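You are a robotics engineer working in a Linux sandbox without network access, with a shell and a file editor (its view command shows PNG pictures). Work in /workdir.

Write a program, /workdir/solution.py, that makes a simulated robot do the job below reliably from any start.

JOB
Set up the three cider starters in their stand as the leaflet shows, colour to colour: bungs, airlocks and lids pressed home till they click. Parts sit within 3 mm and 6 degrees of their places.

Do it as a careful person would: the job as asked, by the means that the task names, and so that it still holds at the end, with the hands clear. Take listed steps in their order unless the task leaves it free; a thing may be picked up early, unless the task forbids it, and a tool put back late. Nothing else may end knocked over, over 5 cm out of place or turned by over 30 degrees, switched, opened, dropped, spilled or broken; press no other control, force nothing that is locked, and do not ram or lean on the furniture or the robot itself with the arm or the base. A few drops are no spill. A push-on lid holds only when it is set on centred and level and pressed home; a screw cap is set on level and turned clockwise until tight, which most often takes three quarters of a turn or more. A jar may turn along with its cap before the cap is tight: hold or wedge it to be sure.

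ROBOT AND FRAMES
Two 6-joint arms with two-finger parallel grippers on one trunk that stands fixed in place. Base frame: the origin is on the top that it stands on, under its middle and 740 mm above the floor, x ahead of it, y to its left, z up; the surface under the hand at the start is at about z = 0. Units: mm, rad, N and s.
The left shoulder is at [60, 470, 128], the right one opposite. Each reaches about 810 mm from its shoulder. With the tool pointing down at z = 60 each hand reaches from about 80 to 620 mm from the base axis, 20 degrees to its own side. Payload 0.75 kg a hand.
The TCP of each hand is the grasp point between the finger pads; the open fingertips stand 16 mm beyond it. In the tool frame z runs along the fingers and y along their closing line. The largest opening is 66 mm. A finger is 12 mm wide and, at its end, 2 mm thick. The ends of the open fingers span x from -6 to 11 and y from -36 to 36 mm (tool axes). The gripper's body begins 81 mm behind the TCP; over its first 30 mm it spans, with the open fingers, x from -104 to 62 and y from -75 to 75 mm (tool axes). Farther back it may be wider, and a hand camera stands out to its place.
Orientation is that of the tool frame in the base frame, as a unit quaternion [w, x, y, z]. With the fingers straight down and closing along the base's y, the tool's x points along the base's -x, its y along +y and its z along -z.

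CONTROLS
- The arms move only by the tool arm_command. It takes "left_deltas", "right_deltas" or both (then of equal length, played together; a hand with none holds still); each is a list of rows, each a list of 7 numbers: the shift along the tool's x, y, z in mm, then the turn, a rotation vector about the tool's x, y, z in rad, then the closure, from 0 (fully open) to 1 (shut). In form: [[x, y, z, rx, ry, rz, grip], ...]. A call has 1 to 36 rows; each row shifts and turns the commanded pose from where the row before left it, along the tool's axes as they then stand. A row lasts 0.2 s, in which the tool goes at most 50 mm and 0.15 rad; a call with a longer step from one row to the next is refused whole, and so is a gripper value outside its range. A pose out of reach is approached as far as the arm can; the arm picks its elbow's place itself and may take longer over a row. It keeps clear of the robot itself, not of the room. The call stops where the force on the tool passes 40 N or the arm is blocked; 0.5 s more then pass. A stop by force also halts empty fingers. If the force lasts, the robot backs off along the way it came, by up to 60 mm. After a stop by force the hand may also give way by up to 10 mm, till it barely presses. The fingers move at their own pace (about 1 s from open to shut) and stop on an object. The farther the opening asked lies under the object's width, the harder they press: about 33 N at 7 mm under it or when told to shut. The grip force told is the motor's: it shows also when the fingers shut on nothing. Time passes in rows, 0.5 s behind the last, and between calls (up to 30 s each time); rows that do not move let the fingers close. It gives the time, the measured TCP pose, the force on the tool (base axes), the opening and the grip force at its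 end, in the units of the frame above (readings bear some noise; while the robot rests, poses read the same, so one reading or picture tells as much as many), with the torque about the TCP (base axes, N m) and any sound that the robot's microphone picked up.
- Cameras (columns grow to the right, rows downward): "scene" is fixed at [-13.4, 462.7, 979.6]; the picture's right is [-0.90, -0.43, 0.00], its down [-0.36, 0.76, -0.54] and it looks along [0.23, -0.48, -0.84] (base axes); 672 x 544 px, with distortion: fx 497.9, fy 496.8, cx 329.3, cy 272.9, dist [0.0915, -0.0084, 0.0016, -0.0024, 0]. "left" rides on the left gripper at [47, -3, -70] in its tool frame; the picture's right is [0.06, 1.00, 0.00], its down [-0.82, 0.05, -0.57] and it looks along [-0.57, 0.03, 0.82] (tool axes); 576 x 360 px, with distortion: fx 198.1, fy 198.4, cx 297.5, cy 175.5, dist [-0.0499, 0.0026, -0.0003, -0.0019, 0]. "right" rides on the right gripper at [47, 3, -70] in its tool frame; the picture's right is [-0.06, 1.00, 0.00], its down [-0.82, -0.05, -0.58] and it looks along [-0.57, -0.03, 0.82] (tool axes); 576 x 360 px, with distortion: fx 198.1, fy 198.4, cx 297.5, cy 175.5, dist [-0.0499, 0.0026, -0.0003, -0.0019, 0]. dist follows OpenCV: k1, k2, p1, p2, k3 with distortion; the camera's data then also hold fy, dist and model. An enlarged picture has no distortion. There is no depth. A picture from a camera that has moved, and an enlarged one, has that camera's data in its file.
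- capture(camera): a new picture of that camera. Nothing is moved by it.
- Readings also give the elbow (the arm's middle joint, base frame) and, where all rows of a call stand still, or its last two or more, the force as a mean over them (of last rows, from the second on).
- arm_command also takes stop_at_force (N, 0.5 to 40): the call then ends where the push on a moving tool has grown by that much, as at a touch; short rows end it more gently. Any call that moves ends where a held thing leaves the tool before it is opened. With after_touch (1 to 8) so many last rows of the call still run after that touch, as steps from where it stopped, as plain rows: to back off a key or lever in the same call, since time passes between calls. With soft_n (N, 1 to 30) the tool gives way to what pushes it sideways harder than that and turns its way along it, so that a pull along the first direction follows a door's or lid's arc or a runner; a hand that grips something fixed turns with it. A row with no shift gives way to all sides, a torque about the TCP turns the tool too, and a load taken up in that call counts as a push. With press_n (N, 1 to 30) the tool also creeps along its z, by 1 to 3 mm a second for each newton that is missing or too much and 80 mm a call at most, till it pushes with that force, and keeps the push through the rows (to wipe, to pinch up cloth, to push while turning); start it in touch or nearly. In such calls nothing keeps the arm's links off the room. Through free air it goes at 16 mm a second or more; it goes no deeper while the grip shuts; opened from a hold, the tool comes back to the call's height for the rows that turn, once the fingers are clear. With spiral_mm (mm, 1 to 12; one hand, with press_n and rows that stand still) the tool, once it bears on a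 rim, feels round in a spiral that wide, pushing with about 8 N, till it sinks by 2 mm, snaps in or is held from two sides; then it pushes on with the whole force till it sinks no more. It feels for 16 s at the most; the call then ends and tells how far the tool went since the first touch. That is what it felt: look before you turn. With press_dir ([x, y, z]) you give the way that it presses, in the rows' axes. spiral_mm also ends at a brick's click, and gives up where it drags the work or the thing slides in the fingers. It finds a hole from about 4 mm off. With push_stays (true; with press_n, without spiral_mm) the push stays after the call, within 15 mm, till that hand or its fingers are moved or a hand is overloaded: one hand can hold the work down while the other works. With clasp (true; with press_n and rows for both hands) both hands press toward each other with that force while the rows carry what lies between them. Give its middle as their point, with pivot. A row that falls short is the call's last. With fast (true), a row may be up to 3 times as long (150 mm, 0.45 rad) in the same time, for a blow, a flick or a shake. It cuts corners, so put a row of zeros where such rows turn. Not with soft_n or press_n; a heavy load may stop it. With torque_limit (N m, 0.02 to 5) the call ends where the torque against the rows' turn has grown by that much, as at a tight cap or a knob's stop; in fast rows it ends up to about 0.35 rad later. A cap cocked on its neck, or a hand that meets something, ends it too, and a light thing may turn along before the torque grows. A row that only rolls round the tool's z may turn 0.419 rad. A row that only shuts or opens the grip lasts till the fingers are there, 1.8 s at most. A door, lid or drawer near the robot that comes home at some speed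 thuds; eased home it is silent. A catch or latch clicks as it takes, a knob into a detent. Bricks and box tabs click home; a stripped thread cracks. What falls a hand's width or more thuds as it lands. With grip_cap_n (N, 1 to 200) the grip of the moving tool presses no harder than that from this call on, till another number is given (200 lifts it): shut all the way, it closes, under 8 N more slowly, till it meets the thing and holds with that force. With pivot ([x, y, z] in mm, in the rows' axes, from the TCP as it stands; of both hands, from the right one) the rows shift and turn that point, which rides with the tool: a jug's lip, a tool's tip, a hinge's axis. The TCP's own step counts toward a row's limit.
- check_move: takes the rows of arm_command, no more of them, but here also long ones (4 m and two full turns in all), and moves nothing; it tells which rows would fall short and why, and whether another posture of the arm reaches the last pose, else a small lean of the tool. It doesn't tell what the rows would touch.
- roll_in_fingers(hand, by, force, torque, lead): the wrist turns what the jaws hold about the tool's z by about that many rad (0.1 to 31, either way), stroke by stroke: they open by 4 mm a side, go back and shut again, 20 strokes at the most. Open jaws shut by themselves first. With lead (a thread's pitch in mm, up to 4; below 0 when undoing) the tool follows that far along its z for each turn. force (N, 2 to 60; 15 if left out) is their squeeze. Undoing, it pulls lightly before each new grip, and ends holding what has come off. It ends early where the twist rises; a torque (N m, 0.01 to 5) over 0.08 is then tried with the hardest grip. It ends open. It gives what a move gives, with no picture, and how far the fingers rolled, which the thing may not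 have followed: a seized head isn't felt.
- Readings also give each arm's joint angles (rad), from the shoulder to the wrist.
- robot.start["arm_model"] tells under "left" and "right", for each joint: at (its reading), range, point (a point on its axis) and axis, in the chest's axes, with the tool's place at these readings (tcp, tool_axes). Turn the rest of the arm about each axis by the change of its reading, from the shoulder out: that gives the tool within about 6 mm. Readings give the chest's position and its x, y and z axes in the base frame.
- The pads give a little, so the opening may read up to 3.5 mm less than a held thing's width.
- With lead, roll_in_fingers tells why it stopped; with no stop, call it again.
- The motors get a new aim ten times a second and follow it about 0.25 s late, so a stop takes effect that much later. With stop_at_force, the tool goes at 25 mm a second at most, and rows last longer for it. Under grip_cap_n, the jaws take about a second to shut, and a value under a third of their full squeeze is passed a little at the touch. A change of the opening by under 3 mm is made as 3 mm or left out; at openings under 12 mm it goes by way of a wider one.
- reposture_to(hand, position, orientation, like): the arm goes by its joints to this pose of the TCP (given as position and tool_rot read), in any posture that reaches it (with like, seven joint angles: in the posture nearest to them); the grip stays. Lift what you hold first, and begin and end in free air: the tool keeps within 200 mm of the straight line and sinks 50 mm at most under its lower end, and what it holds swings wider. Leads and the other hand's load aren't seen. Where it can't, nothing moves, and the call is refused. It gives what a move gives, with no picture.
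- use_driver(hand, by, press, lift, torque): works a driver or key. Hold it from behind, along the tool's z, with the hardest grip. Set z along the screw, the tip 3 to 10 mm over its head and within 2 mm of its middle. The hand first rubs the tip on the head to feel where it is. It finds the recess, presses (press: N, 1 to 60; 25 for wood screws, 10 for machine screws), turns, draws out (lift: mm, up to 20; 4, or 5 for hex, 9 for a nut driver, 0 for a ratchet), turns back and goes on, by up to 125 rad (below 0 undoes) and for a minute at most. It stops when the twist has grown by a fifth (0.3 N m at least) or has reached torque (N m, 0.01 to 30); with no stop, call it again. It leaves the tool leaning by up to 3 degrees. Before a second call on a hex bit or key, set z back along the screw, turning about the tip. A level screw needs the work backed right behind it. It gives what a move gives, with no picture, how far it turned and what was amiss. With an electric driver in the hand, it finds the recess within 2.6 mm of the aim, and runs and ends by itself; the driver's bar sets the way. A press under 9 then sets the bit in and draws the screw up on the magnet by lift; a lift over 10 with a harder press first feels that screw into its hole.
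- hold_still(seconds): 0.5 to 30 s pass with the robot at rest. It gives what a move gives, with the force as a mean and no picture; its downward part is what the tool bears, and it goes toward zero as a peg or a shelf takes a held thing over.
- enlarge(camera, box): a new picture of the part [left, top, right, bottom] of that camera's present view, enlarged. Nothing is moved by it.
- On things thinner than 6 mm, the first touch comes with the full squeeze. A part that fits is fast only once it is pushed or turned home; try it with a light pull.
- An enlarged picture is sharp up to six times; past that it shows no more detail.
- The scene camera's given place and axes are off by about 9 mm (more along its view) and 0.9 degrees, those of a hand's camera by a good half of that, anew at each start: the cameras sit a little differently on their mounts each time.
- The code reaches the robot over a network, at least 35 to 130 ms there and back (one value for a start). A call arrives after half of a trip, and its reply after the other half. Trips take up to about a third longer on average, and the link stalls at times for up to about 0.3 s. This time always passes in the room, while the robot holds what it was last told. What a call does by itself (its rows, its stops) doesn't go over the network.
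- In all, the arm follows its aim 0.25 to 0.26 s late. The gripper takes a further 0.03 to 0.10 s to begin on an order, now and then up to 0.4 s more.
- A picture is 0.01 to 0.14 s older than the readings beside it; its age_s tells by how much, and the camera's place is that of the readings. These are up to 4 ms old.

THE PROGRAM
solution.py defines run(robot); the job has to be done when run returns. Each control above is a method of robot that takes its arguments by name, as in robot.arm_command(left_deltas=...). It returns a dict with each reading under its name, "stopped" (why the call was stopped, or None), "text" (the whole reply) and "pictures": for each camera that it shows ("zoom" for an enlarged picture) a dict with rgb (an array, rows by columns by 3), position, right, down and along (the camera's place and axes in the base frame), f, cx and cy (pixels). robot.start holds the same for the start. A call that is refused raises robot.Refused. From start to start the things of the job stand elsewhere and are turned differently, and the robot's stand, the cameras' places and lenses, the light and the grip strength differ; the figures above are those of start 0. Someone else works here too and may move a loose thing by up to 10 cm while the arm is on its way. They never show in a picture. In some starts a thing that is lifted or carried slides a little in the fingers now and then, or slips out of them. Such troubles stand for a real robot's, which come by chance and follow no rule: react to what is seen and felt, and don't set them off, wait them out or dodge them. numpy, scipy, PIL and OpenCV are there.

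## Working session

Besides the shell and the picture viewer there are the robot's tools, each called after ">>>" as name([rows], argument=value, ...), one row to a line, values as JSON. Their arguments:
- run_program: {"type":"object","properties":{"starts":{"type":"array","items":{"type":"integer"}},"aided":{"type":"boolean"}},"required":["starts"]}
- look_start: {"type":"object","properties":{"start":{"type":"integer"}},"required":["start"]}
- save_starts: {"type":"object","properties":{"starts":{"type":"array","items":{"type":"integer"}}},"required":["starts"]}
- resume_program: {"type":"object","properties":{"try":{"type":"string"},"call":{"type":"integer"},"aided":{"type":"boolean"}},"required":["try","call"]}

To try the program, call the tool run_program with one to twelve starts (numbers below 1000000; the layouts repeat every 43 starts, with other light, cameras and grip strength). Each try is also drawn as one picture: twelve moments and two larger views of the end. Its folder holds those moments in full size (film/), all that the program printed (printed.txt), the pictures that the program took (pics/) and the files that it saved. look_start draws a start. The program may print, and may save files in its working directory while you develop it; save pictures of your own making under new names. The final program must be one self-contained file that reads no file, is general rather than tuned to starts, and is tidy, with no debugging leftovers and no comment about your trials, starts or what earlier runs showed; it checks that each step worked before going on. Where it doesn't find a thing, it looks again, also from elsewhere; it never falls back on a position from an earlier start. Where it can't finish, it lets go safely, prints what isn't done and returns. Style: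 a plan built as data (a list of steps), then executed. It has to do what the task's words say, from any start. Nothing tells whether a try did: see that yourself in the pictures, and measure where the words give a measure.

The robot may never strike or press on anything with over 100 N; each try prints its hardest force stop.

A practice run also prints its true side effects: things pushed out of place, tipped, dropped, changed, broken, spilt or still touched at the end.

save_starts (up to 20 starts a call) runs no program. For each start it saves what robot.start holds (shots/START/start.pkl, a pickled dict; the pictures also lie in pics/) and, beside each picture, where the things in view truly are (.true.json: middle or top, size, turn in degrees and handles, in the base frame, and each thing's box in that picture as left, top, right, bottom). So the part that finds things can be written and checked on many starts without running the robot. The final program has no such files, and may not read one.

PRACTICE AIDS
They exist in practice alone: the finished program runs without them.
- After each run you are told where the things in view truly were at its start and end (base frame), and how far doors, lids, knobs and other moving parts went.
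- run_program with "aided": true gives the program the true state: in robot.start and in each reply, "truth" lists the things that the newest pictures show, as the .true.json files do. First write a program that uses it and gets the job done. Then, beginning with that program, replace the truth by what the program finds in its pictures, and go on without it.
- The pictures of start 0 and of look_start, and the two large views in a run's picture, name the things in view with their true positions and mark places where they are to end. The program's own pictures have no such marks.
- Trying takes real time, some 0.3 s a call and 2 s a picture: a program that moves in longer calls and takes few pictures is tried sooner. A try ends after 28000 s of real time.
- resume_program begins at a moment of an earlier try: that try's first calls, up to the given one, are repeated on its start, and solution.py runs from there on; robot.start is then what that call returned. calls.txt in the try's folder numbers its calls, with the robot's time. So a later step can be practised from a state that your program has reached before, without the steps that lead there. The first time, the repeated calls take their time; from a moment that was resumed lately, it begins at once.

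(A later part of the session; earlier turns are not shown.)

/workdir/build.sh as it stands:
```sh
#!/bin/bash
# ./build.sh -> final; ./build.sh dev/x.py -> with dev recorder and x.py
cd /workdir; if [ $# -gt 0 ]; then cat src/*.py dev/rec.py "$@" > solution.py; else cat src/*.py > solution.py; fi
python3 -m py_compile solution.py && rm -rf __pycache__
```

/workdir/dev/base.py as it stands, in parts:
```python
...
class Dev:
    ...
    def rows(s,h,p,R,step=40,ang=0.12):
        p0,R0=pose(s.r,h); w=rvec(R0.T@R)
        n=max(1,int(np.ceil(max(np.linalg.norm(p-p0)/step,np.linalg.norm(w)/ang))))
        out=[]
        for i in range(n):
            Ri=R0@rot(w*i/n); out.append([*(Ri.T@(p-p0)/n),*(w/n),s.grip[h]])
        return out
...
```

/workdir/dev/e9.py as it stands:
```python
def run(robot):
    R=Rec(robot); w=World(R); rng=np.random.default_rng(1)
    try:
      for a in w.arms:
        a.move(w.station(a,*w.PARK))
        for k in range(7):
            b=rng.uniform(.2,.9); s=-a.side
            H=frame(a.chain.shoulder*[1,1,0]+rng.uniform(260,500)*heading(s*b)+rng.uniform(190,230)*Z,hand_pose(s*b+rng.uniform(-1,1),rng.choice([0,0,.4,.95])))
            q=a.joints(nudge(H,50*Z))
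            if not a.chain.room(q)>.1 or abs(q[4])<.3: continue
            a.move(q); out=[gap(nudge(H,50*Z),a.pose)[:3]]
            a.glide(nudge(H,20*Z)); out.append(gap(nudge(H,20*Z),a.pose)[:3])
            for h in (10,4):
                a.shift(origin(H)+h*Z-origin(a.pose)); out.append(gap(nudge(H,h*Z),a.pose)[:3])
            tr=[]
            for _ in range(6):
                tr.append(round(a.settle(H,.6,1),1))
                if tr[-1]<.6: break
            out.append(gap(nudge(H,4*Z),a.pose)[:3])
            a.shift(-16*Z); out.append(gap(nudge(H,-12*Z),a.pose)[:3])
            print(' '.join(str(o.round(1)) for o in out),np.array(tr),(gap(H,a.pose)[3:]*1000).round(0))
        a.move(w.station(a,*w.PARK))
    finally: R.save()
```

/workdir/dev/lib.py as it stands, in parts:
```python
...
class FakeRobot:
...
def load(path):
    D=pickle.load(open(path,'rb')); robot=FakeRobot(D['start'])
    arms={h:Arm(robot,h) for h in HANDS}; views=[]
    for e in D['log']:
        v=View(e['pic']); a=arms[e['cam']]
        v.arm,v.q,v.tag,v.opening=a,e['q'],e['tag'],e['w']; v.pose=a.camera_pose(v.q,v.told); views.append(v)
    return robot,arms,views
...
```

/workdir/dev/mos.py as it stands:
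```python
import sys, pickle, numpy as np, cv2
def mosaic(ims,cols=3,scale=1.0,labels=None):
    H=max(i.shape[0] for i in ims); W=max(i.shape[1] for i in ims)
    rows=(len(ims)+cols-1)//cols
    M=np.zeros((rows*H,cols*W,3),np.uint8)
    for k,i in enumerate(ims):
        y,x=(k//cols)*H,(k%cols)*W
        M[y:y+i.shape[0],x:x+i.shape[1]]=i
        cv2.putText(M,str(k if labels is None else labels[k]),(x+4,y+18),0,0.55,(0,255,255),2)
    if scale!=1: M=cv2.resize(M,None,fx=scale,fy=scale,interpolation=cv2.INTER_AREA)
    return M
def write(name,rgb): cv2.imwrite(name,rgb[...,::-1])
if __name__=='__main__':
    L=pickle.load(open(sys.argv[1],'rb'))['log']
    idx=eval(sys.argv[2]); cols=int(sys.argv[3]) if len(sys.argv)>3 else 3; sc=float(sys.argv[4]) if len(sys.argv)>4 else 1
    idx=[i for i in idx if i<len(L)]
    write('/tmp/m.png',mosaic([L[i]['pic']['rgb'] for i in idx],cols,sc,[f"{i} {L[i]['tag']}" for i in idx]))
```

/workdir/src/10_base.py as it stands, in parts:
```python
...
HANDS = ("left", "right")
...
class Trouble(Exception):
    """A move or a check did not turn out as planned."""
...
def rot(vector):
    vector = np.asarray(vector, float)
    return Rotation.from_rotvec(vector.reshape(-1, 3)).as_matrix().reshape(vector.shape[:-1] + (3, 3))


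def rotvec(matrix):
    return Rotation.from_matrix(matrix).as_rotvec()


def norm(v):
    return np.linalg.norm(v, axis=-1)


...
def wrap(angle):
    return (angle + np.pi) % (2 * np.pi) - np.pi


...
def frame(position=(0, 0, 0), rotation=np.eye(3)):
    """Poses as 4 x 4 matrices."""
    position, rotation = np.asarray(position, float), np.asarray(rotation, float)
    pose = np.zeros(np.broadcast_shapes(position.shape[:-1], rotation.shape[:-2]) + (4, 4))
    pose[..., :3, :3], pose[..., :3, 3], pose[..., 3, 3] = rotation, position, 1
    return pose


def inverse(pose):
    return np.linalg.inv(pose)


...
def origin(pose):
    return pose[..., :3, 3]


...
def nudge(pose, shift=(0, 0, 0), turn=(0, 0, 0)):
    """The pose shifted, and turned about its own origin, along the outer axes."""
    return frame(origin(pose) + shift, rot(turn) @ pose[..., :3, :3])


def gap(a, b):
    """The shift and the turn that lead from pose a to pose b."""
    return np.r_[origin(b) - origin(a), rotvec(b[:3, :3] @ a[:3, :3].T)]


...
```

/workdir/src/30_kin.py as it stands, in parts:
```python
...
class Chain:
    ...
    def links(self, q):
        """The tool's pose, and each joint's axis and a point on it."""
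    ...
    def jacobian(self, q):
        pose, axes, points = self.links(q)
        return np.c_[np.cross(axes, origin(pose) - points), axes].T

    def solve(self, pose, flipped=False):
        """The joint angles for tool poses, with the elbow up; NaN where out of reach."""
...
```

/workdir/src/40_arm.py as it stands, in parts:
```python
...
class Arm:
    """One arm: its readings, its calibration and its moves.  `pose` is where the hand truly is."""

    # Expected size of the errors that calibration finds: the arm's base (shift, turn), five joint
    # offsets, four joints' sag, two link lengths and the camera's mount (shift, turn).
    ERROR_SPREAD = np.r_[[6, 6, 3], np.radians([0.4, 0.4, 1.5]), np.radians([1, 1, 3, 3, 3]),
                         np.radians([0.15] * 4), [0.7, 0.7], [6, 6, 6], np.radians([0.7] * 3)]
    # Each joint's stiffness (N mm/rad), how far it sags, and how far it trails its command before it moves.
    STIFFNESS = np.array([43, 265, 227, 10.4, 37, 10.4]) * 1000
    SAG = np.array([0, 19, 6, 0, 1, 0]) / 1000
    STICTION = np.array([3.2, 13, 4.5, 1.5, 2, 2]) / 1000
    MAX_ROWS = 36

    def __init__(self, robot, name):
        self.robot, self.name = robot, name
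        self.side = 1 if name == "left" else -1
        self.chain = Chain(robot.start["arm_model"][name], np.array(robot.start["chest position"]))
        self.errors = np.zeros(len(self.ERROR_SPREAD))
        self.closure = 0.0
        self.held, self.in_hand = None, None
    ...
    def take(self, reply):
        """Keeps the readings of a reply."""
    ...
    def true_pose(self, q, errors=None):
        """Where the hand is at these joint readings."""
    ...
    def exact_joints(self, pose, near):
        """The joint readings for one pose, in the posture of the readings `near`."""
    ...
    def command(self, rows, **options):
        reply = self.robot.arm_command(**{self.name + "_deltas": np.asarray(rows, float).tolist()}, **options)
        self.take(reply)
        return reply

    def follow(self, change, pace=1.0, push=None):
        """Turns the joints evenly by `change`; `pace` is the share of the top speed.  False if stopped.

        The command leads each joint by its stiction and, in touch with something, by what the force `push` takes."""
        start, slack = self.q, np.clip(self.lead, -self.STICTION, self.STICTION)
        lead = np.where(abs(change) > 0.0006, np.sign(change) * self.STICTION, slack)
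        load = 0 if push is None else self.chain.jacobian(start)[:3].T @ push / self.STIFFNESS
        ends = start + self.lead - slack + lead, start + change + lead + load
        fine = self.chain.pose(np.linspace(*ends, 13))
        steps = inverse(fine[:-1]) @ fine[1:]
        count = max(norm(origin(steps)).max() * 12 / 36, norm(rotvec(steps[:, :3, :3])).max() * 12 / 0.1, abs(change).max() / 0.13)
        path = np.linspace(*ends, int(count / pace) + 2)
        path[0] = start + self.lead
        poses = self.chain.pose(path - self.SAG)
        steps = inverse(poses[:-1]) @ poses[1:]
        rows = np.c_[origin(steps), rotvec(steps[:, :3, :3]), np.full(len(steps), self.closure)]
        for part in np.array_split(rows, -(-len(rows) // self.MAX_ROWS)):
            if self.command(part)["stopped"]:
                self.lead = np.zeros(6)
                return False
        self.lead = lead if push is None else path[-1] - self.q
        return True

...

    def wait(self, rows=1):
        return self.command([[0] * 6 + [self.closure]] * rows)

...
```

>>> run_program(starts=[6], aided=true)

```text
start 6: the program ran to its end; ended at 130 s after 99 calls; force stops 0; side effects: none; picture: runs/015_start6/film.png
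truly, at the start (base frame, mm): bottle stand middle [329.0, 21.0, 16.0], turned 177.0 degrees; yellow starter bottle middle [382.0, 321.0, 61.0], turned 145.0 degrees; float bell middle [492.0, -284.0, 17.0], turned -53.0 degrees; green starter bottle middle [95.0, 321.0, 61.0], turned -167.0 degrees; float bell middle [206.0, -206.0, 17.0], turned 150.0 degrees; red starter bottle middle [292.0, 432.0, 61.0], turned -15.0 degrees; float bell middle [181.0, -252.0, 17.0], turned -84.0 degrees; yellow bung middle [418.0, 470.0, 13.0], turned 113.0 degrees; yellow airlock middle [314.0, -192.0, 17.0], turned -110.0 degrees; yellow airlock lid middle [33.0, -182.0, 6.0], turned -73.0 degrees; green bung middle [187.0, 305.0, 13.0], turned 34.0 degrees; green airlock middle [393.0, -113.0, 17.0], turned -84.0 degrees; green airlock lid middle [475.0, -109.0, 6.0], turned -77.0 degrees; red bung middle [181.0, -82.0, 13.0], turned 133.0 degrees; red airlock middle [314.0, -495.0, 17.0], turned 59.0 degrees; red airlock lid middle [264.0, -285.0, 6.0], turned -36.0 degrees
truly, at the end (base frame, mm): bottle stand middle [329.0, 21.0, 16.0], turned 177.0 degrees; yellow starter bottle middle [382.0, 321.0, 61.0], turned 145.0 degrees; float bell middle [492.0, -284.0, 17.0], turned -53.0 degrees; green starter bottle middle [95.0, 321.0, 61.0], turned -167.0 degrees; float bell middle [206.0, -206.0, 17.0], turned 150.0 degrees; red starter bottle middle [292.0, 432.0, 61.0], turned -15.0 degrees; float bell middle [181.0, -252.0, 17.0], turned -84.0 degrees; yellow bung middle [418.0, 470.0, 13.0], turned 113.0 degrees; yellow airlock middle [314.0, -192.0, 17.0], turned -110.0 degrees; yellow airlock lid middle [33.0, -182.0, 6.0], turned -73.0 degrees; green bung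 middle [187.0, 305.0, 13.0], turned 34.0 degrees; green airlock middle [393.0, -113.0, 17.0], turned -84.0 degrees; green airlock lid middle [475.0, -109.0, 6.0], turned -77.0 degrees; red bung middle [181.0, -82.0, 13.0], turned 133.0 degrees; red airlock middle [314.0, -495.0, 17.0], turned 59.0 degrees; red airlock lid middle [264.0, -285.0, 6.0], turned -36.0 degrees
[-3.   2.1 -5.1] [ 1.8 -1.3  3.5] [ 2.4 -1.4 -2.5] [ 0.6 -0.5 -5. ] [ 0.5 -0.1 -5.7] [-0.1  0.2 -3.5] [0.5] [ 4. 11. -1.]
[ 1.2  1.3 -0.7] [-0.7 -0.7  0.7] [-0.7  1.2 -0.3] [ 0.4 -0.1  0.7] [ 0.4 -0.1  0.7] [ 0.1 -0.9  1.3] [0.4] [-4. -1. -2.]
[-0.9 -0.4 -1.9] [1.  2.7 2.1] [ 0.4 -1.2 -2.3] [-0.5  0.6 -0.4] [-0.5 -0.5  1.2] [1.  1.4 6.2] [1.2 0.8 1.3 1.8 0.9 0.7] [-2. -6. -4.]
[-1.5 -0.4  0.9] [-0.7 -0.5  1. ] [1.1 0.2 1.1] [-1.   0.6 -1.5] [-0.2  1.7 -3. ] [ 0.9  3.  -0.6] [1.  1.3 1.1 0.8 2.5 1.7] [-1. -7.  8.]
[-0.9  0.5 -2.4] [ 0.3  0.1 -0.7] [ 0.2  0.3 -0. ] [ 0.2 -0.8  0.9] [ 0.1 -0.1 -0.1] [-0.   0.7  1.1] [0.1] [ 7. -5.  5.]
[1.3 0.8 0.3] [ 0.8 -2.5 -9. ] [-0.1 -0.9 -0.2] [-0.7  0.8 -0.6] [0.5 0.3 1.2] [ 0.7  0.  -0.1] [0.6 0.6 0.6 0.6 0.6 0.6] [15.  9. -2.]
[ 0.8 -2.9  9. ] [-2.6  3.1 -0.5] [ 0.2  0.8 -0.2] [-0.   0.6 -0.1] [-0.   0.6 -0.1] [-0.9  1.  -1.4] [0.6 0.6 0.6 0.6 0.6 0.6] [1. 8. 4.]
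[-1.9  2.1 -2.8] [ 1.5 -1.1 -1.3] [ 0.3  1.  -1.1] [-0.   0.2 -0.2] [-0.   0.2 -0.2] [0.6 0.1 0.8] [0.2] [-1.  1.  4.]
[-0.8 -2.6  2. ] [0.3 1.8 0.5] [-0.3  0.1 -1.2] [ 0.3 -0.3  2.1] [ 0.3 -0.3  2.1] [-1.1 -0.7  1.3] [0.5] [ 4. -1. -2.]
[ 0.2  0.7 -0.9] [ 1.5 -0.6  3.9] [-0.8  0.8 -0.1] [ 0.8 -1.3 -0.3] [-0.5  0.2 -1.5] [-1.9  1.2  0.5] [0.5] [ 6. -8. 12.]
[-1.3  0.1 -3.8] [0.1 0.5 3.9] [ 1.6 -1.7 -1.6] [0.  0.3 1.5] [0.  0.3 1.5] [-0.5  0.6  1.8] [0.4] [ 0. -8. -8.]
[-1.3 -1.  -3.3] [-0.  -0.4  1.3] [ 0.8  1.3 -0.1] [ 1.  -1.3 -0.9] [-0.  -0.1 -1.9] [ 1.4 -1.2 -0.1] [1.3 0.1] [ 3. -4. -3.]
[-1.7  2.2  3.6] [-2.1 -0.8 -1.4] [ 0.7  0.3 -1.2] [ 0.8 -0.2 -0.4] [-0.2  0.1 -1. ] [ 1.2 -0.4 -0.1] [0.2] [-0.  4.  3.]
[-2.1  1.1 -0.7] [ 1.7 -0.5  2.1] [-0.3 -0.3 -0.4] [-0.1  0.8  0.7] [-0.6  1.3  0.3] [ 0.1  1.8 -1. ] [2.  1.5 1.1 1.3 0.9 1.5] [-0. -2. -1.]
```

```bash
cd /workdir; cat runs/015_start6/printed.txt
```

```text
[-3.   2.1 -5.1] [ 1.8 -1.3  3.5] [ 2.4 -1.4 -2.5] [ 0.6 -0.5 -5. ] [ 0.5 -0.1 -5.7] [-0.1  0.2 -3.5] [0.5] [ 4. 11. -1.]
[ 1.2  1.3 -0.7] [-0.7 -0.7  0.7] [-0.7  1.2 -0.3] [ 0.4 -0.1  0.7] [ 0.4 -0.1  0.7] [ 0.1 -0.9  1.3] [0.4] [-4. -1. -2.]
[-0.9 -0.4 -1.9] [1.  2.7 2.1] [ 0.4 -1.2 -2.3] [-0.5  0.6 -0.4] [-0.5 -0.5  1.2] [1.  1.4 6.2] [1.2 0.8 1.3 1.8 0.9 0.7] [-2. -6. -4.]
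[-1.5 -0.4  0.9] [-0.7 -0.5  1. ] [1.1 0.2 1.1] [-1.   0.6 -1.5] [-0.2  1.7 -3. ] [ 0.9  3.  -0.6] [1.  1.3 1.1 0.8 2.5 1.7] [-1. -7.  8.]
[-0.9  0.5 -2.4] [ 0.3  0.1 -0.7] [ 0.2  0.3 -0. ] [ 0.2 -0.8  0.9] [ 0.1 -0.1 -0.1] [-0.   0.7  1.1] [0.1] [ 7. -5.  5.]
[1.3 0.8 0.3] [ 0.8 -2.5 -9. ] [-0.1 -0.9 -0.2] [-0.7  0.8 -0.6] [0.5 0.3 1.2] [ 0.7  0.  -0.1] [0.6 0.6 0.6 0.6 0.6 0.6] [15.  9. -2.]
[ 0.8 -2.9  9. ] [-2.6  3.1 -0.5] [ 0.2  0.8 -0.2] [-0.   0.6 -0.1] [-0.   0.6 -0.1] [-0.9  1.  -1.4] [0.6 0.6 0.6 0.6 0.6 0.6] [1. 8. 4.]
[-1.9  2.1 -2.8] [ 1.5 -1.1 -1.3] [ 0.3  1.  -1.1] [-0.   0.2 -0.2] [-0.   0.2 -0.2] [0.6 0.1 0.8] [0.2] [-1.  1.  4.]
[-0.8 -2.6  2. ] [0.3 1.8 0.5] [-0.3  0.1 -1.2] [ 0.3 -0.3  2.1] [ 0.3 -0.3  2.1] [-1.1 -0.7  1.3] [0.5] [ 4. -1. -2.]
[ 0.2  0.7 -0.9] [ 1.5 -0.6  3.9] [-0.8  0.8 -0.1] [ 0.8 -1.3 -0.3] [-0.5  0.2 -1.5] [-1.9  1.2  0.5] [0.5] [ 6. -8. 12.]
[-1.3  0.1 -3.8] [0.1 0.5 3.9] [ 1.6 -1.7 -1.6] [0.  0.3 1.5] [0.  0.3 1.5] [-0.5  0.6  1.8] [0.4] [ 0. -8. -8.]
[-1.3 -1.  -3.3] [-0.  -0.4  1.3] [ 0.8  1.3 -0.1] [ 1.  -1.3 -0.9] [-0.  -0.1 -1.9] [ 1.4 -1.2 -0.1] [1.3 0.1] [ 3. -4. -3.]
[-1.7  2.2  3.6] [-2.1 -0.8 -1.4] [ 0.7  0.3 -1.2] [ 0.8 -0.2 -0.4] [-0.2  0.1 -1. ] [ 1.2 -0.4 -0.1] [0.2] [-0.  4.  3.]
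[-2.1  1.1 -0.7] [ 1.7 -0.5  2.1] [-0.3 -0.3 -0.4] [-0.1  0.8  0.7] [-0.6  1.3  0.3] [ 0.1  1.8 -1. ] [2.  1.5 1.1 1.3 0.9 1.5] [-0. -2. -1.]
```

```bash
cd /workdir && cat > dev/fr.py <<'E'
exec(open('/workdir/dev/lib.py').read())
from scipy.optimize import least_squares
def seqs(path):
    D=pickle.load(open(path+'/log.pkl','rb')); out=[]
    for h in HANDS:
        a=Arm(FakeRobot(D['start']),h); R0=a.reading; T=np.eye(4); rows=[(T,a.q)]
        for e in D['log']:
            if e['name']=='arm_command' and h+'_deltas' in e['args']:
                if 'press_n' in e['args'] or e['reply']['stopped'] or e['tag'] in('down','press'): break
                for r in e['args'][h+'_deltas']: T=T@frame(r[:3],rot(r[3:6]))
                a.take(e['reply']); rows.append((T,a.q))
        out.append((a,R0,np.array([r[0] for r in rows]),np.array([r[1] for r in rows])))
    return out
def grav(a,q):
    pose,axes,pts=a.chain.links(q)
    P=np.stack([(pts[:,1]+pts[:,2])/2,(pts[:,2]+pts[:,3])/2,(pts[:,3]+origin(pose))/2-0*pose[:,:3,0]],1)
    G=np.zeros((len(q),6,3))
    for j in range(6):
        for m in range(3):
            if m==2 or (m==1 and j<3) or (m==0 and j<2): G[:,j,m]=-np.cross(axes[:,j],P[:,m]-pts[:,j])[:,2]/1000
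    return G
if __name__=='__main__':
    S=sum((seqs('/workdir/runs/'+r) for r in sys.argv[1:]),[])
    def lags(x):
        out=[]
        for k,(a,R0,T,q) in enumerate(S):
            C=nudge(R0,x[6*k:6*k+3],x[6*k+3:6*k+6]/1000)@T
            c=a.chain.solve(C,q[:,4]<0); l=wrap(c-q)*1000
            dq=np.r_[np.zeros((1,6)),np.diff(q,axis=0)]*1000
            out.append((l,dq,grav(a,q),q))
        return [np.concatenate(v) for v in zip(*out)]
    def design(G,dq,j):
        s=np.sign(dq[:,j]); g=G[:,j]@[.8,1.1,1.0]
        return np.c_[g,s,s*abs(g)] if j in(1,2,3,4) else np.c_[s]
    def res(x,show=False):
        l,dq,G,q=lags(x); r=[]
        for j in range(6):
            m=(abs(dq[:,j])>8)&np.isfinite(l0[:,j])&(abs(q[:,4])>.4); A=design(G,dq,j)[m]; y=np.nan_to_num(l[m,j])
            co=np.linalg.lstsq(A,y,rcond=None)[0]; r.append(y-A@co)
            if show:
                big=abs(dq[m,j])>60
                print(j,m.sum(),co.round(1),'rms',r[-1].std().round(1),'big: bias',(r[-1]*np.sign(dq[m,j]))[big].mean().round(1),r[-1][big].std().round(1),'small:',(r[-1]*np.sign(dq[m,j]))[~big].mean().round(1),r[-1][~big].std().round(1),'g range',(G[:,j]@[.8,1.1,1.0]).min().round(2),(G[:,j]@[.8,1.1,1.0]).max().round(2))
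        return np.concatenate(r)
    x=np.zeros(6*len(S)); l0=lags(x)[0]
    x=least_squares(res,x,diff_step=None,x_scale=1,loss='soft_l1',f_scale=4).x; res(x,True); print(x.reshape(-1,6).round(1))
    l,dq,G,q=lags(x)
    im=np.full((900,1500,3),255,np.uint8)
    for j in range(6):
        ox,oy=(j%3)*500+250,(j//3)*450+225; g=G[:,j]@[.8,1.1,1.0] if j in(1,2,3,4) else q[:,j]/8
        cv2.line(im,(ox-240,oy),(ox+240,oy),(0,0,0)); cv2.line(im,(ox,oy-200),(ox,oy+200),(0,0,0))
        for k in range(len(l)):
            if np.isfinite(l[k,j]): cv2.circle(im,(int(ox+g[k]/abs(g).max()*230),int(oy-l[k,j]*4.5)),2 if abs(dq[k,j])<60 else 3,(0,0,255) if dq[k,j]>8 else (255,0,0) if dq[k,j]<-8 else (180,180,180),-1 if abs(dq[k,j])<60 else 1)
    cv2.imwrite('/tmp/m.png',im)
E
python3 dev/fr.py 015_start6 013_start6 012_start3
```

```text
0 91 [3.9] rms 4.3 big: bias 1.1 4.9 small: -1.6 3.3 g range 0.0 0.0
1 105 [-21.5   9.3  13.4] rms 4.6 big: bias 0.4 4.8 small: -0.8 4.1 g range 0.21 1.04
2 143 [-16.2 -10.2  40.7] rms 7.3 big: bias 0.5 7.8 small: -0.9 6.3 g range 0.39 0.53
3 92 [-95.3   2.7  13.6] rms 3.5 big: bias 0.4 3.6 small: -0.7 3.3 g range -0.08 0.06
4 143 [-171.8    5.   -88.8] rms 4.6 big: bias -0.3 4.7 small: 0.5 4.3 g range -0.03 0.06
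5 116 [5.5] rms 5.4 big: bias 0.7 5.2 small: -1.3 5.8 g range -0.0 0.0
[[ -0.9   1.9   7.8 -15.2  -7.   -2.4]
 [  0.2   0.2   6.9  13.8 -16.   -1.7]
 [ -0.9   2.    8.9 -19.5  -6.2  -0.3]
 [ -0.3   0.1   5.9   8.3 -14.    2.4]
 [  0.5  -0.7   7.  -12.2 -15.9   0.1]
 [ -0.7  -0.3   8.4  16.4 -11.7   1.1]]
```

View /tmp/m.png

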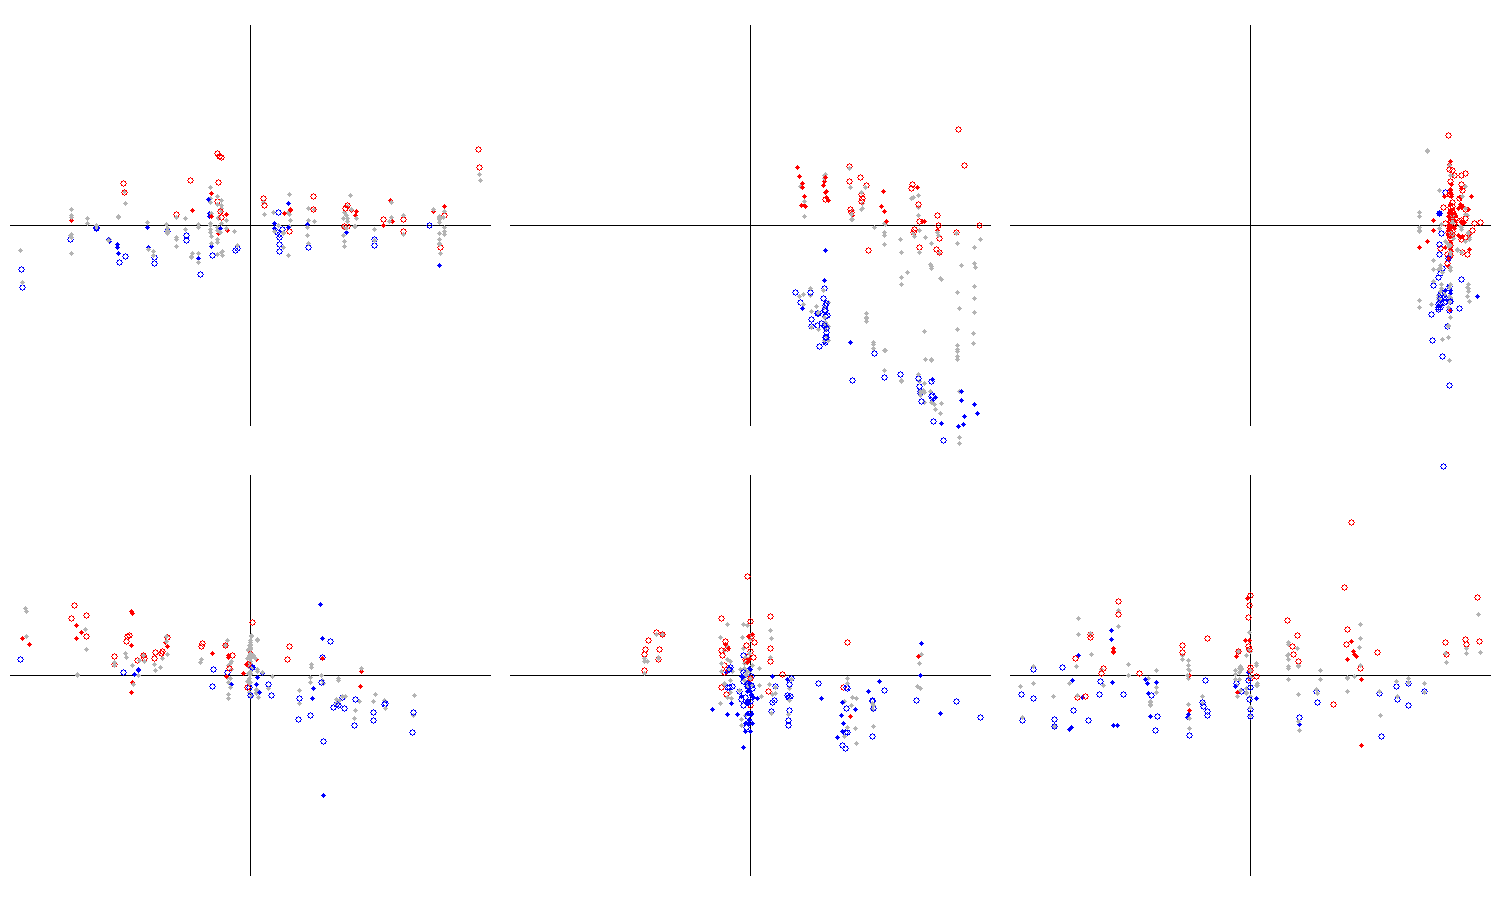

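```bash
cd /workdir && python3 - <<'E'
s=open('src/40_arm.py').read()
i=s.index("    # Each joint's stiffness"); j=s.index('    MAX_ROWS')
s=s[:i]+'''    STIFFNESS = np.array([43, 265, 227, 10.4, 37, 10.4]) * 1000
'''+s[j:]
i=s.index('    def follow('); j=s.index('    def wait(')
s=s[:i]+'''    def softness(self, q):
        """How far each joint sags, and how far it trails its command before it moves."""
        reach = norm((origin(self.chain.pose(q)) - self.chain.shoulder)[..., :2])[..., None] / 1000
        shoulder = np.eye(6)[1] * reach
        return (np.array([0, 0, 7, 0, 0, 0]) + 39 * shoulder) / 1000, (np.array([3, 7, 5, 1.5, 2, 2]) + 22 * shoulder) / 1000

    def follow(self, change, pace=1.0, push=None):
        """Turns the joints evenly by `change`; `pace` is the share of the top speed.  False if stopped.

        The command leads each joint by its stiction and, in touch with something, by what the force `push` takes."""
        start, goal = self.q, self.q + change
        stiction = self.softness(goal)[1]
        slack = np.clip(self.lead, -stiction, stiction)
        lead = np.where(abs(change) > 0.0008, np.sign(change) * stiction, slack)
        load = 0 if push is None else self.chain.jacobian(start)[:3].T @ push / self.STIFFNESS
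        ends = start + self.lead - slack + lead, goal + lead + load
        fine = self.chain.pose(np.linspace(*ends, 13))
        steps = inverse(fine[:-1]) @ fine[1:]
        count = max(norm(origin(steps)).max() * 12 / 32, norm(rotvec(steps[:, :3, :3])).max() * 12 / 0.1, abs(change).max() / 0.13)
        path = np.linspace(*ends, int(count / pace) + 2)
        path[0] = start + self.lead
        poses = self.chain.pose(path - self.softness(np.linspace(start, goal, len(path)))[0])
        steps = inverse(poses[:-1]) @ poses[1:]
        rows = np.c_[origin(steps), rotvec(steps[:, :3, :3]), np.full(len(steps), self.closure)]
        for part in np.array_split(rows, -(-len(rows) // self.MAX_ROWS)):
            if self.command(part)["stopped"]:
                self.lead = np.zeros(6)
                return False
        self.lead = lead if push is None else path[-1] - self.q
        return True

    def move(self, goal, pace=1.0):
        if not self.follow(goal - self.q, pace):
            raise Trouble("the %s hand met something" % self.name)

    def glide(self, pose, pace=0.5):
        """Moves the hand along a straight line."""
        start = self.pose
        way = gap(start, pose)
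        for share in np.linspace(0, 1, int(norm(way[:3]) / 70) + 2)[1:]:
            self.move(self.exact_joints(nudge(start, way[:3] * share, way[3:] * share), self.q), pace)

    def shift(self, way, pace=0.3, push=None):
        """Shifts the hand without turning it."""
        return self.follow(self.exact_joints(nudge(self.true_pose(self.q), way), self.q) - self.q, pace, push)

    def settle(self, pose, tolerance=0.6, tries=5):
        """Brings the hand straight above a pose nearby, by the joints that stick least.  Gives the miss in mm."""
        for _ in range(tries):
            miss = (origin(pose) - origin(self.pose)) * [1, 1, 0]
            if norm(miss) < tolerance:
                break
            slope = self.chain.jacobian(self.q)[:3] * [[1], [1], [0.3]]
            self.follow(np.linalg.solve(slope.T @ slope + np.diag([120, 600, 120, 15, 15, 15]) ** 2, slope.T @ miss))
        return norm((origin(pose) - origin(self.pose))[:2])

'''+s[j:]
open('src/40_arm.py','w').write(s)
s=open('dev/e9.py').read()
s=s.replace("a.shift(-16*Z); out.append(gap(nudge(H,-12*Z),a.pose)[:3])","a.shift(-5*Z); out.append(gap(nudge(H,-1*Z),a.pose)[:3]); a.shift(-11*Z); out.append(gap(nudge(H,-12*Z),a.pose)[:3])").replace("a.settle(H,.6,1),1)","a.settle(H,.6,1),2)")
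open('dev/e9.py','w').write(s)
E
./build.sh dev/x.py dev/e9.py
```

```text
(no output)
```

>>> run_program(starts=[6,3], aided=true)

```text
start 6: the program ran to its end; ended at 151 s after 123 calls; force stops 0; side effects: none; picture: runs/016_start6/film.png
truly, at the start (base frame, mm): bottle stand middle [329.0, 21.0, 16.0], turned 177.0 degrees; yellow starter bottle middle [382.0, 321.0, 61.0], turned 145.0 degrees; float bell middle [492.0, -284.0, 17.0], turned -53.0 degrees; green starter bottle middle [95.0, 321.0, 61.0], turned -167.0 degrees; float bell middle [206.0, -206.0, 17.0], turned 150.0 degrees; red starter bottle middle [292.0, 432.0, 61.0], turned -15.0 degrees; float bell middle [181.0, -252.0, 17.0], turned -84.0 degrees; yellow bung middle [418.0, 470.0, 13.0], turned 113.0 degrees; yellow airlock middle [314.0, -192.0, 17.0], turned -110.0 degrees; yellow airlock lid middle [33.0, -182.0, 6.0], turned -73.0 degrees; green bung middle [187.0, 305.0, 13.0], turned 34.0 degrees; green airlock middle [393.0, -113.0, 17.0], turned -84.0 degrees; green airlock lid middle [475.0, -109.0, 6.0], turned -77.0 degrees; red bung middle [181.0, -82.0, 13.0], turned 133.0 degrees; red airlock middle [314.0, -495.0, 17.0], turned 59.0 degrees; red airlock lid middle [264.0, -285.0, 6.0], turned -36.0 degrees
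truly, at the end (base frame, mm): bottle stand middle [329.0, 21.0, 16.0], turned 177.0 degrees; yellow starter bottle middle [382.0, 321.0, 61.0], turned 145.0 degrees; float bell middle [492.0, -284.0, 17.0], turned -53.0 degrees; green starter bottle middle [95.0, 321.0, 61.0], turned -167.0 degrees; float bell middle [206.0, -206.0, 17.0], turned 150.0 degrees; red starter bottle middle [292.0, 432.0, 61.0], turned -15.0 degrees; float bell middle [181.0, -252.0, 17.0], turned -84.0 degrees; yellow bung middle [418.0, 470.0, 13.0], turned 113.0 degrees; yellow airlock middle [314.0, -192.0, 17.0], turned -110.0 degrees; yellow airlock lid middle [33.0, -182.0, 6.0], turned -73.0 degrees; green bung middle [187.0, 305.0, 13.0], turned 34.0 degrees; green airlock middle [393.0, -113.0, 17.0], turned -84.0 degrees; green airlock lid middle [475.0, -109.0, 6.0], turned -77.0 degrees; red bung middle [181.0, -82.0, 13.0], turned 133.0 degrees; red airlock middle [314.0, -495.0, 17.0], turned 59.0 degrees; red airlock lid middle [264.0, -285.0, 6.0], turned -36.0 degrees
[-4.4  0.3 -4.2] [1.4 1.  3.1] [ 1.  -0.4 -2.5] [ 0.8 -0.5 -0.4] [ 0.4 -0.  -0.5] [-0.  -0.   0.6] [-0.3 -1.   0.6] [0.4] [5. 5. 3.]
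[ 0.3  0.6 -2.4] [-0.5  1.3  0.7] [0.3 0.6 2.5] [ 0.8 -0.2  2.2] [ 0.1 -0.6 -2.7] [-0.9  0.  -2.1] [-0.9 -0.4  0.5] [1.58 1.22 1.13 1.49 0.6  0.6 ] [ 7. -4. -5.]
[-0.3 -0.4 -5. ] [ 0.7 -0.3  1.6] [-0.7  0.5  0.4] [0.7 2.3 1.8] [-0.1 -0.2 -0.6] [0.8 0.1 2.1] [1.2 0.1 3.7] [0.86 1.01 0.63 0.22] [-18.  -3.  -8.]
[-1.6 -2.2  0.8] [ 0.3 -1.  -2. ] [ 0.7 -1.1  1.4] [ 0.3  1.1 -0.3] [ 0.1 -0.6 -1. ] [ 0.7 -0.5  3.2] [ 0.9 -0.   3.6] [0.89 1.7  0.85 1.27 2.16 0.62] [-28.  -6.  16.]
[ 2.3  0.7 -0.3] [-0.6  1.1 -0.6] [-0.7  0.1 -1.6] [-0.8  0.  -0.1] [-0.3 -0.1 -0.7] [ 1.4 -1.   1.4] [ 2.2 -1.2  1.9] [0.31] [ 6. -0. -4.]
[ 2.4  1.7 -0.1] [-1.3 -1.7 -4.1] [ 0.7  0.4 -0.6] [0.3 0.1 0.4] [0.3 0.1 0.4] [-1.1  0.2  0.6] [-0.4 -1.3  2. ] [0.28] [ 5.  7. -2.]
[-0.2  1.1  1.2] [-0.4  1.7 -0.1] [-1.3 -0.2  0.8] [-0.   0.1  0.8] [-0.   0.1  0.8] [0.2 0.1 0.2] [ 1.  -0.1 -0.5] [0.06] [-4.  3.  4.]
[-2.6 -0.8 -0.6] [ 1.7  1.1 -1.3] [1.1 0.9 0.5] [-0.1 -0.  -0.7] [-0.1 -0.  -0.7] [-0.5 -0.4 -1.1] [-0.4 -0.4 -1.5] [0.11] [-3.  0.  2.]
[-0.4 -0.4  1.5] [ 0.2 -0.2  2.9] [-0.2 -0.  -1.9] [0.6 1.3 0.9] [ 0.3  0.5 -1.9] [ 0.3 -0.  -1.8] [-0.4 -0.3 -3.2] [0.57] [-10.   8.  -2.]
[ 0.6 -2.8  1.6] [1.9 0.1 1.3] [-0.6 -0.5 -0.9] [-0.6  1.3 -1.9] [ 0.9  0.3 -5. ] [ 1.1  1.2 -1.2] [1.2 0.8 0.6] [1.91 1.81 1.31 0.81 0.91 0.95] [ -3. -21.   8.]
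[-1.7  0.5 -2.1] [ 0.1 -0.5  4.4] [ 0.9 -1.1 -2. ] [ 1.1 -0.1  0.1] [ 0.3 -0.1 -1.7] [-0.3 -0.1 -1.9] [-1.   0.2 -1.3] [0.86 0.35] [-3.  2. -8.]
[ 1.  -1.1 -1.1] [ 0.7 -0.1  1.8] [-1.7  0.9 -1.3] [ 0.7 -1.4  1.4] [ 0.5  0.  -1.7] [2.4 0.8 1.9] [2.4 0.7 1.9] [1.79 1.44 0.47] [  8. -15.  -8.]
[ 1.1  1.1 -0. ] [-0.9 -2.2  0.7] [-0.5 -0.1 -0.8] [ 0.2  0.2 -0.8] [ 0.2  0.2 -0.8] [-0.7  0.7 -0.5] [-1.2  0.1 -0.2] [0.24] [ 1. -0.  5.]
[ 1.6 -1.9 -0.8] [1.  3.1 1. ] [-0.2 -0.4 -1.1] [-1.2  0.2  1.2] [ 0.1 -0.8  0.5] [1.4 0.1 3.2] [0.7 1.  3.8] [0.63 0.66 0.68 0.7  0.68 0.79] [ 10.  -4. -14.]

start 3: the program ran to its end; ended at 152 s after 127 calls; force stops 0; side effects: none; picture: runs/016_start3/film.png
truly, at the start (base frame, mm): bottle stand middle [383.0, 128.0, 16.0], turned -90.0 degrees; yellow starter bottle middle [512.0, 353.0, 61.0], turned -78.0 degrees; float bell middle [463.0, 57.0, 17.0], turned 143.0 degrees; green starter bottle middle [321.0, 586.0, 61.0], turned 124.0 degrees; float bell middle [615.0, -60.0, 17.0], turned -23.0 degrees; red starter bottle middle [599.0, 568.0, 61.0], turned -122.0 degrees; float bell middle [510.0, -177.0, 17.0], turned 35.0 degrees; yellow bung middle [89.0, 332.0, 13.0], turned -25.0 degrees; yellow airlock middle [500.0, -19.0, 17.0], turned 156.0 degrees; yellow airlock lid middle [209.0, 69.0, 6.0], turned 110.0 degrees; green bung middle [270.0, 179.0, 13.0], turned 88.0 degrees; green airlock middle [149.0, -77.0, 17.0], turned 48.0 degrees; green airlock lid middle [278.0, -189.0, 6.0], turned 108.0 degrees; red bung middle [363.0, 466.0, 13.0], turned 134.0 degrees; red airlock middle [183.0, -163.0, 17.0], turned 166.0 degrees; red airlock lid middle [267.0, -26.0, 6.0], turned 102.0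 degrees
truly, at the end (base frame, mm): bottle stand middle [383.0, 128.0, 16.0], turned -90.0 degrees; yellow starter bottle middle [512.0, 353.0, 61.0], turned -78.0 degrees; float bell middle [463.0, 57.0, 17.0], turned 143.0 degrees; green starter bottle middle [321.0, 586.0, 61.0], turned 124.0 degrees; float bell middle [615.0, -60.0, 17.0], turned -23.0 degrees; red starter bottle middle [599.0, 568.0, 61.0], turned -122.0 degrees; float bell middle [510.0, -177.0, 17.0], turned 35.0 degrees; yellow bung middle [89.0, 332.0, 13.0], turned -25.0 degrees; yellow airlock middle [500.0, -19.0, 17.0], turned 156.0 degrees; yellow airlock lid middle [209.0, 69.0, 6.0], turned 110.0 degrees; green bung middle [270.0, 179.0, 13.0], turned 88.0 degrees; green airlock middle [149.0, -77.0, 17.0], turned 48.0 degrees; green airlock lid middle [278.0, -189.0, 6.0], turned 108.0 degrees; red bung middle [363.0, 466.0, 13.0], turned 134.0 degrees; red airlock middle [183.0, -163.0, 17.0], turned 166.0 degrees; red airlock lid middle [267.0, -26.0, 6.0], turned 102.0 degrees
[-1.9  2.5 -3.5] [-0.  -1.3 -0.2] [-0.2  1.5  0.6] [0.2 0.7 2.1] [-0.5 -0.2  0. ] [ 0.2 -0.5  0.7] [ 0.1 -0.4 -0.4] [1.75 0.55] [ 9. -7.  5.]
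[ 1.2  2.  -2.2] [-0.   0.   1.3] [ 0.4 -0.6  0.7] [-0.9 -0.2  0. ] [ 1.2 -0.5  0.6] [ 1.3 -0.7 -0.8] [ 2.2 -1.   2.2] [0.81 1.11 1.89 0.65 0.79 1.29] [ -2. -22. -10.]
[-0.3  1.7 -4.3] [-0.2 -1.2  1.1] [0.9 0.5 0.4] [ 0.5 -0.3 -0.4] [ 0.5 -0.3 -0.4] [ 0.7 -0.8  0.6] [-0.1 -0.5  1.3] [0.6 0.6 0.6 0.6 0.6 0.6] [ 0. -0. -6.]
[-2.4 -0.6  1.8] [ 0.8  0.7 -0.6] [-0.2 -0.5 -0.5] [ 0.8 -1.4  0.2] [ 0.5 -1.  -1.9] [ 1.4 -2.4  0.9] [ 0.9 -1.6  2.4] [0.91 0.79 1.43 1.3  0.63 1.12] [-13.   3.   3.]
[-3.  -0.1 -4.5] [ 0.4 -0.1  2.5] [ 0.8  0.7 -0.3] [ 1.1  0.2 -0. ] [-0.2  0.1 -0.4] [-0.6  0.   1.2] [ 0.1 -0.6 -0.8] [0.25] [ 4.  5. -2.]
[ 3.1  1.1 -3.1] [ 0.4 -0.5  2.2] [-1.2 -1.2  0.1] [ 0.1  1.  -0.8] [-0.   0.  -0.8] [ 0.9 -0.5 -1. ] [ 1.5 -0.9 -0.9] [1.31 0.04] [-2.  5.  0.]
[-1.3 -2.6  1.2] [-0.5  2.3 -1. ] [-0.  -0.1 -0.2] [ 0.4 -0.3 -0.4] [ 0.4 -0.3 -0.4] [-0.  -0.1 -1. ] [-0.6 -0.  -1.7] [0.52] [3. 6. 2.]
[ 0.5 -0.  -7.1] [1.5 1.4 0.6] [0.1 0.7 1. ] [ 1.2 -1.3 -0.5] [-1.5 -0.3  0.5] [-0.7  0.4  1.4] [0.4 1.1 3.9] [1.38 0.72 1.31 0.62 0.62 1.54] [17. -1.  9.]
[-0.7  0.9 -3.1] [ 0.  -0.2  1.7] [ 0.5 -0.2  1.7] [-0.6  0.4 -1.6] [-0.4 -0.4 -1.9] [-0.2  1.1 -0.9] [-1.1  1.3 -1.1] [0.57] [-2.  1. -2.]
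[ 0.9 -3.1 -1. ] [-0.5  2.6  0.5] [ 0.8 -0.2 -0.9] [-0.1  1.1  0.4] [ 0.6  0.1 -2.1] [ 0.4 -0.4  0.3] [ 0.5 -0.6  1.8] [1.55 0.93 0.73 0.73 0.73 0.61] [-4. -8.  7.]
[-2.  -0.2 -3.8] [0.8 0.1 4. ] [ 0.8 -0.4  1.2] [-0.7 -0.5 -0.5] [-0.3  0.3 -1. ] [-0.6  0.9 -5.1] [-1.   0.8 -3.5] [0.86 1.23 0.43] [  5. -10.  -1.]
[ 1.5 -3.5  0. ] [-0.4  2.4  1.7] [ 0.7  0.2 -1.4] [0.5 0.  1.5] [0.5 0.  1.5] [1.5 0.  2. ] [ 1.3 -0.7  1.8] [0.47] [ 1. -5.  8.]
[-2.2 -1.2  0.4] [ 0.7  0.7 -0.3] [-1.1  0.1 -0.6] [-0.4  0.2 -0.2] [-0.4  0.2 -0.2] [-0.3  0.8 -0.1] [-0.9  0.7 -0.6] [0.46] [1. 0. 0.]
[-0.7 -0.1 -2.8] [0.9 0.4 3.8] [0.8 0.3 0.5] [ 1.  -0.2 -0.3] [-0.6  1.7 -3.7] [1.  1.1 0.9] [ 0.9  1.3 -0.1] [0.91 0.63 1.68 1.59 2.01 1.83] [ 4. -5. -2.]
```

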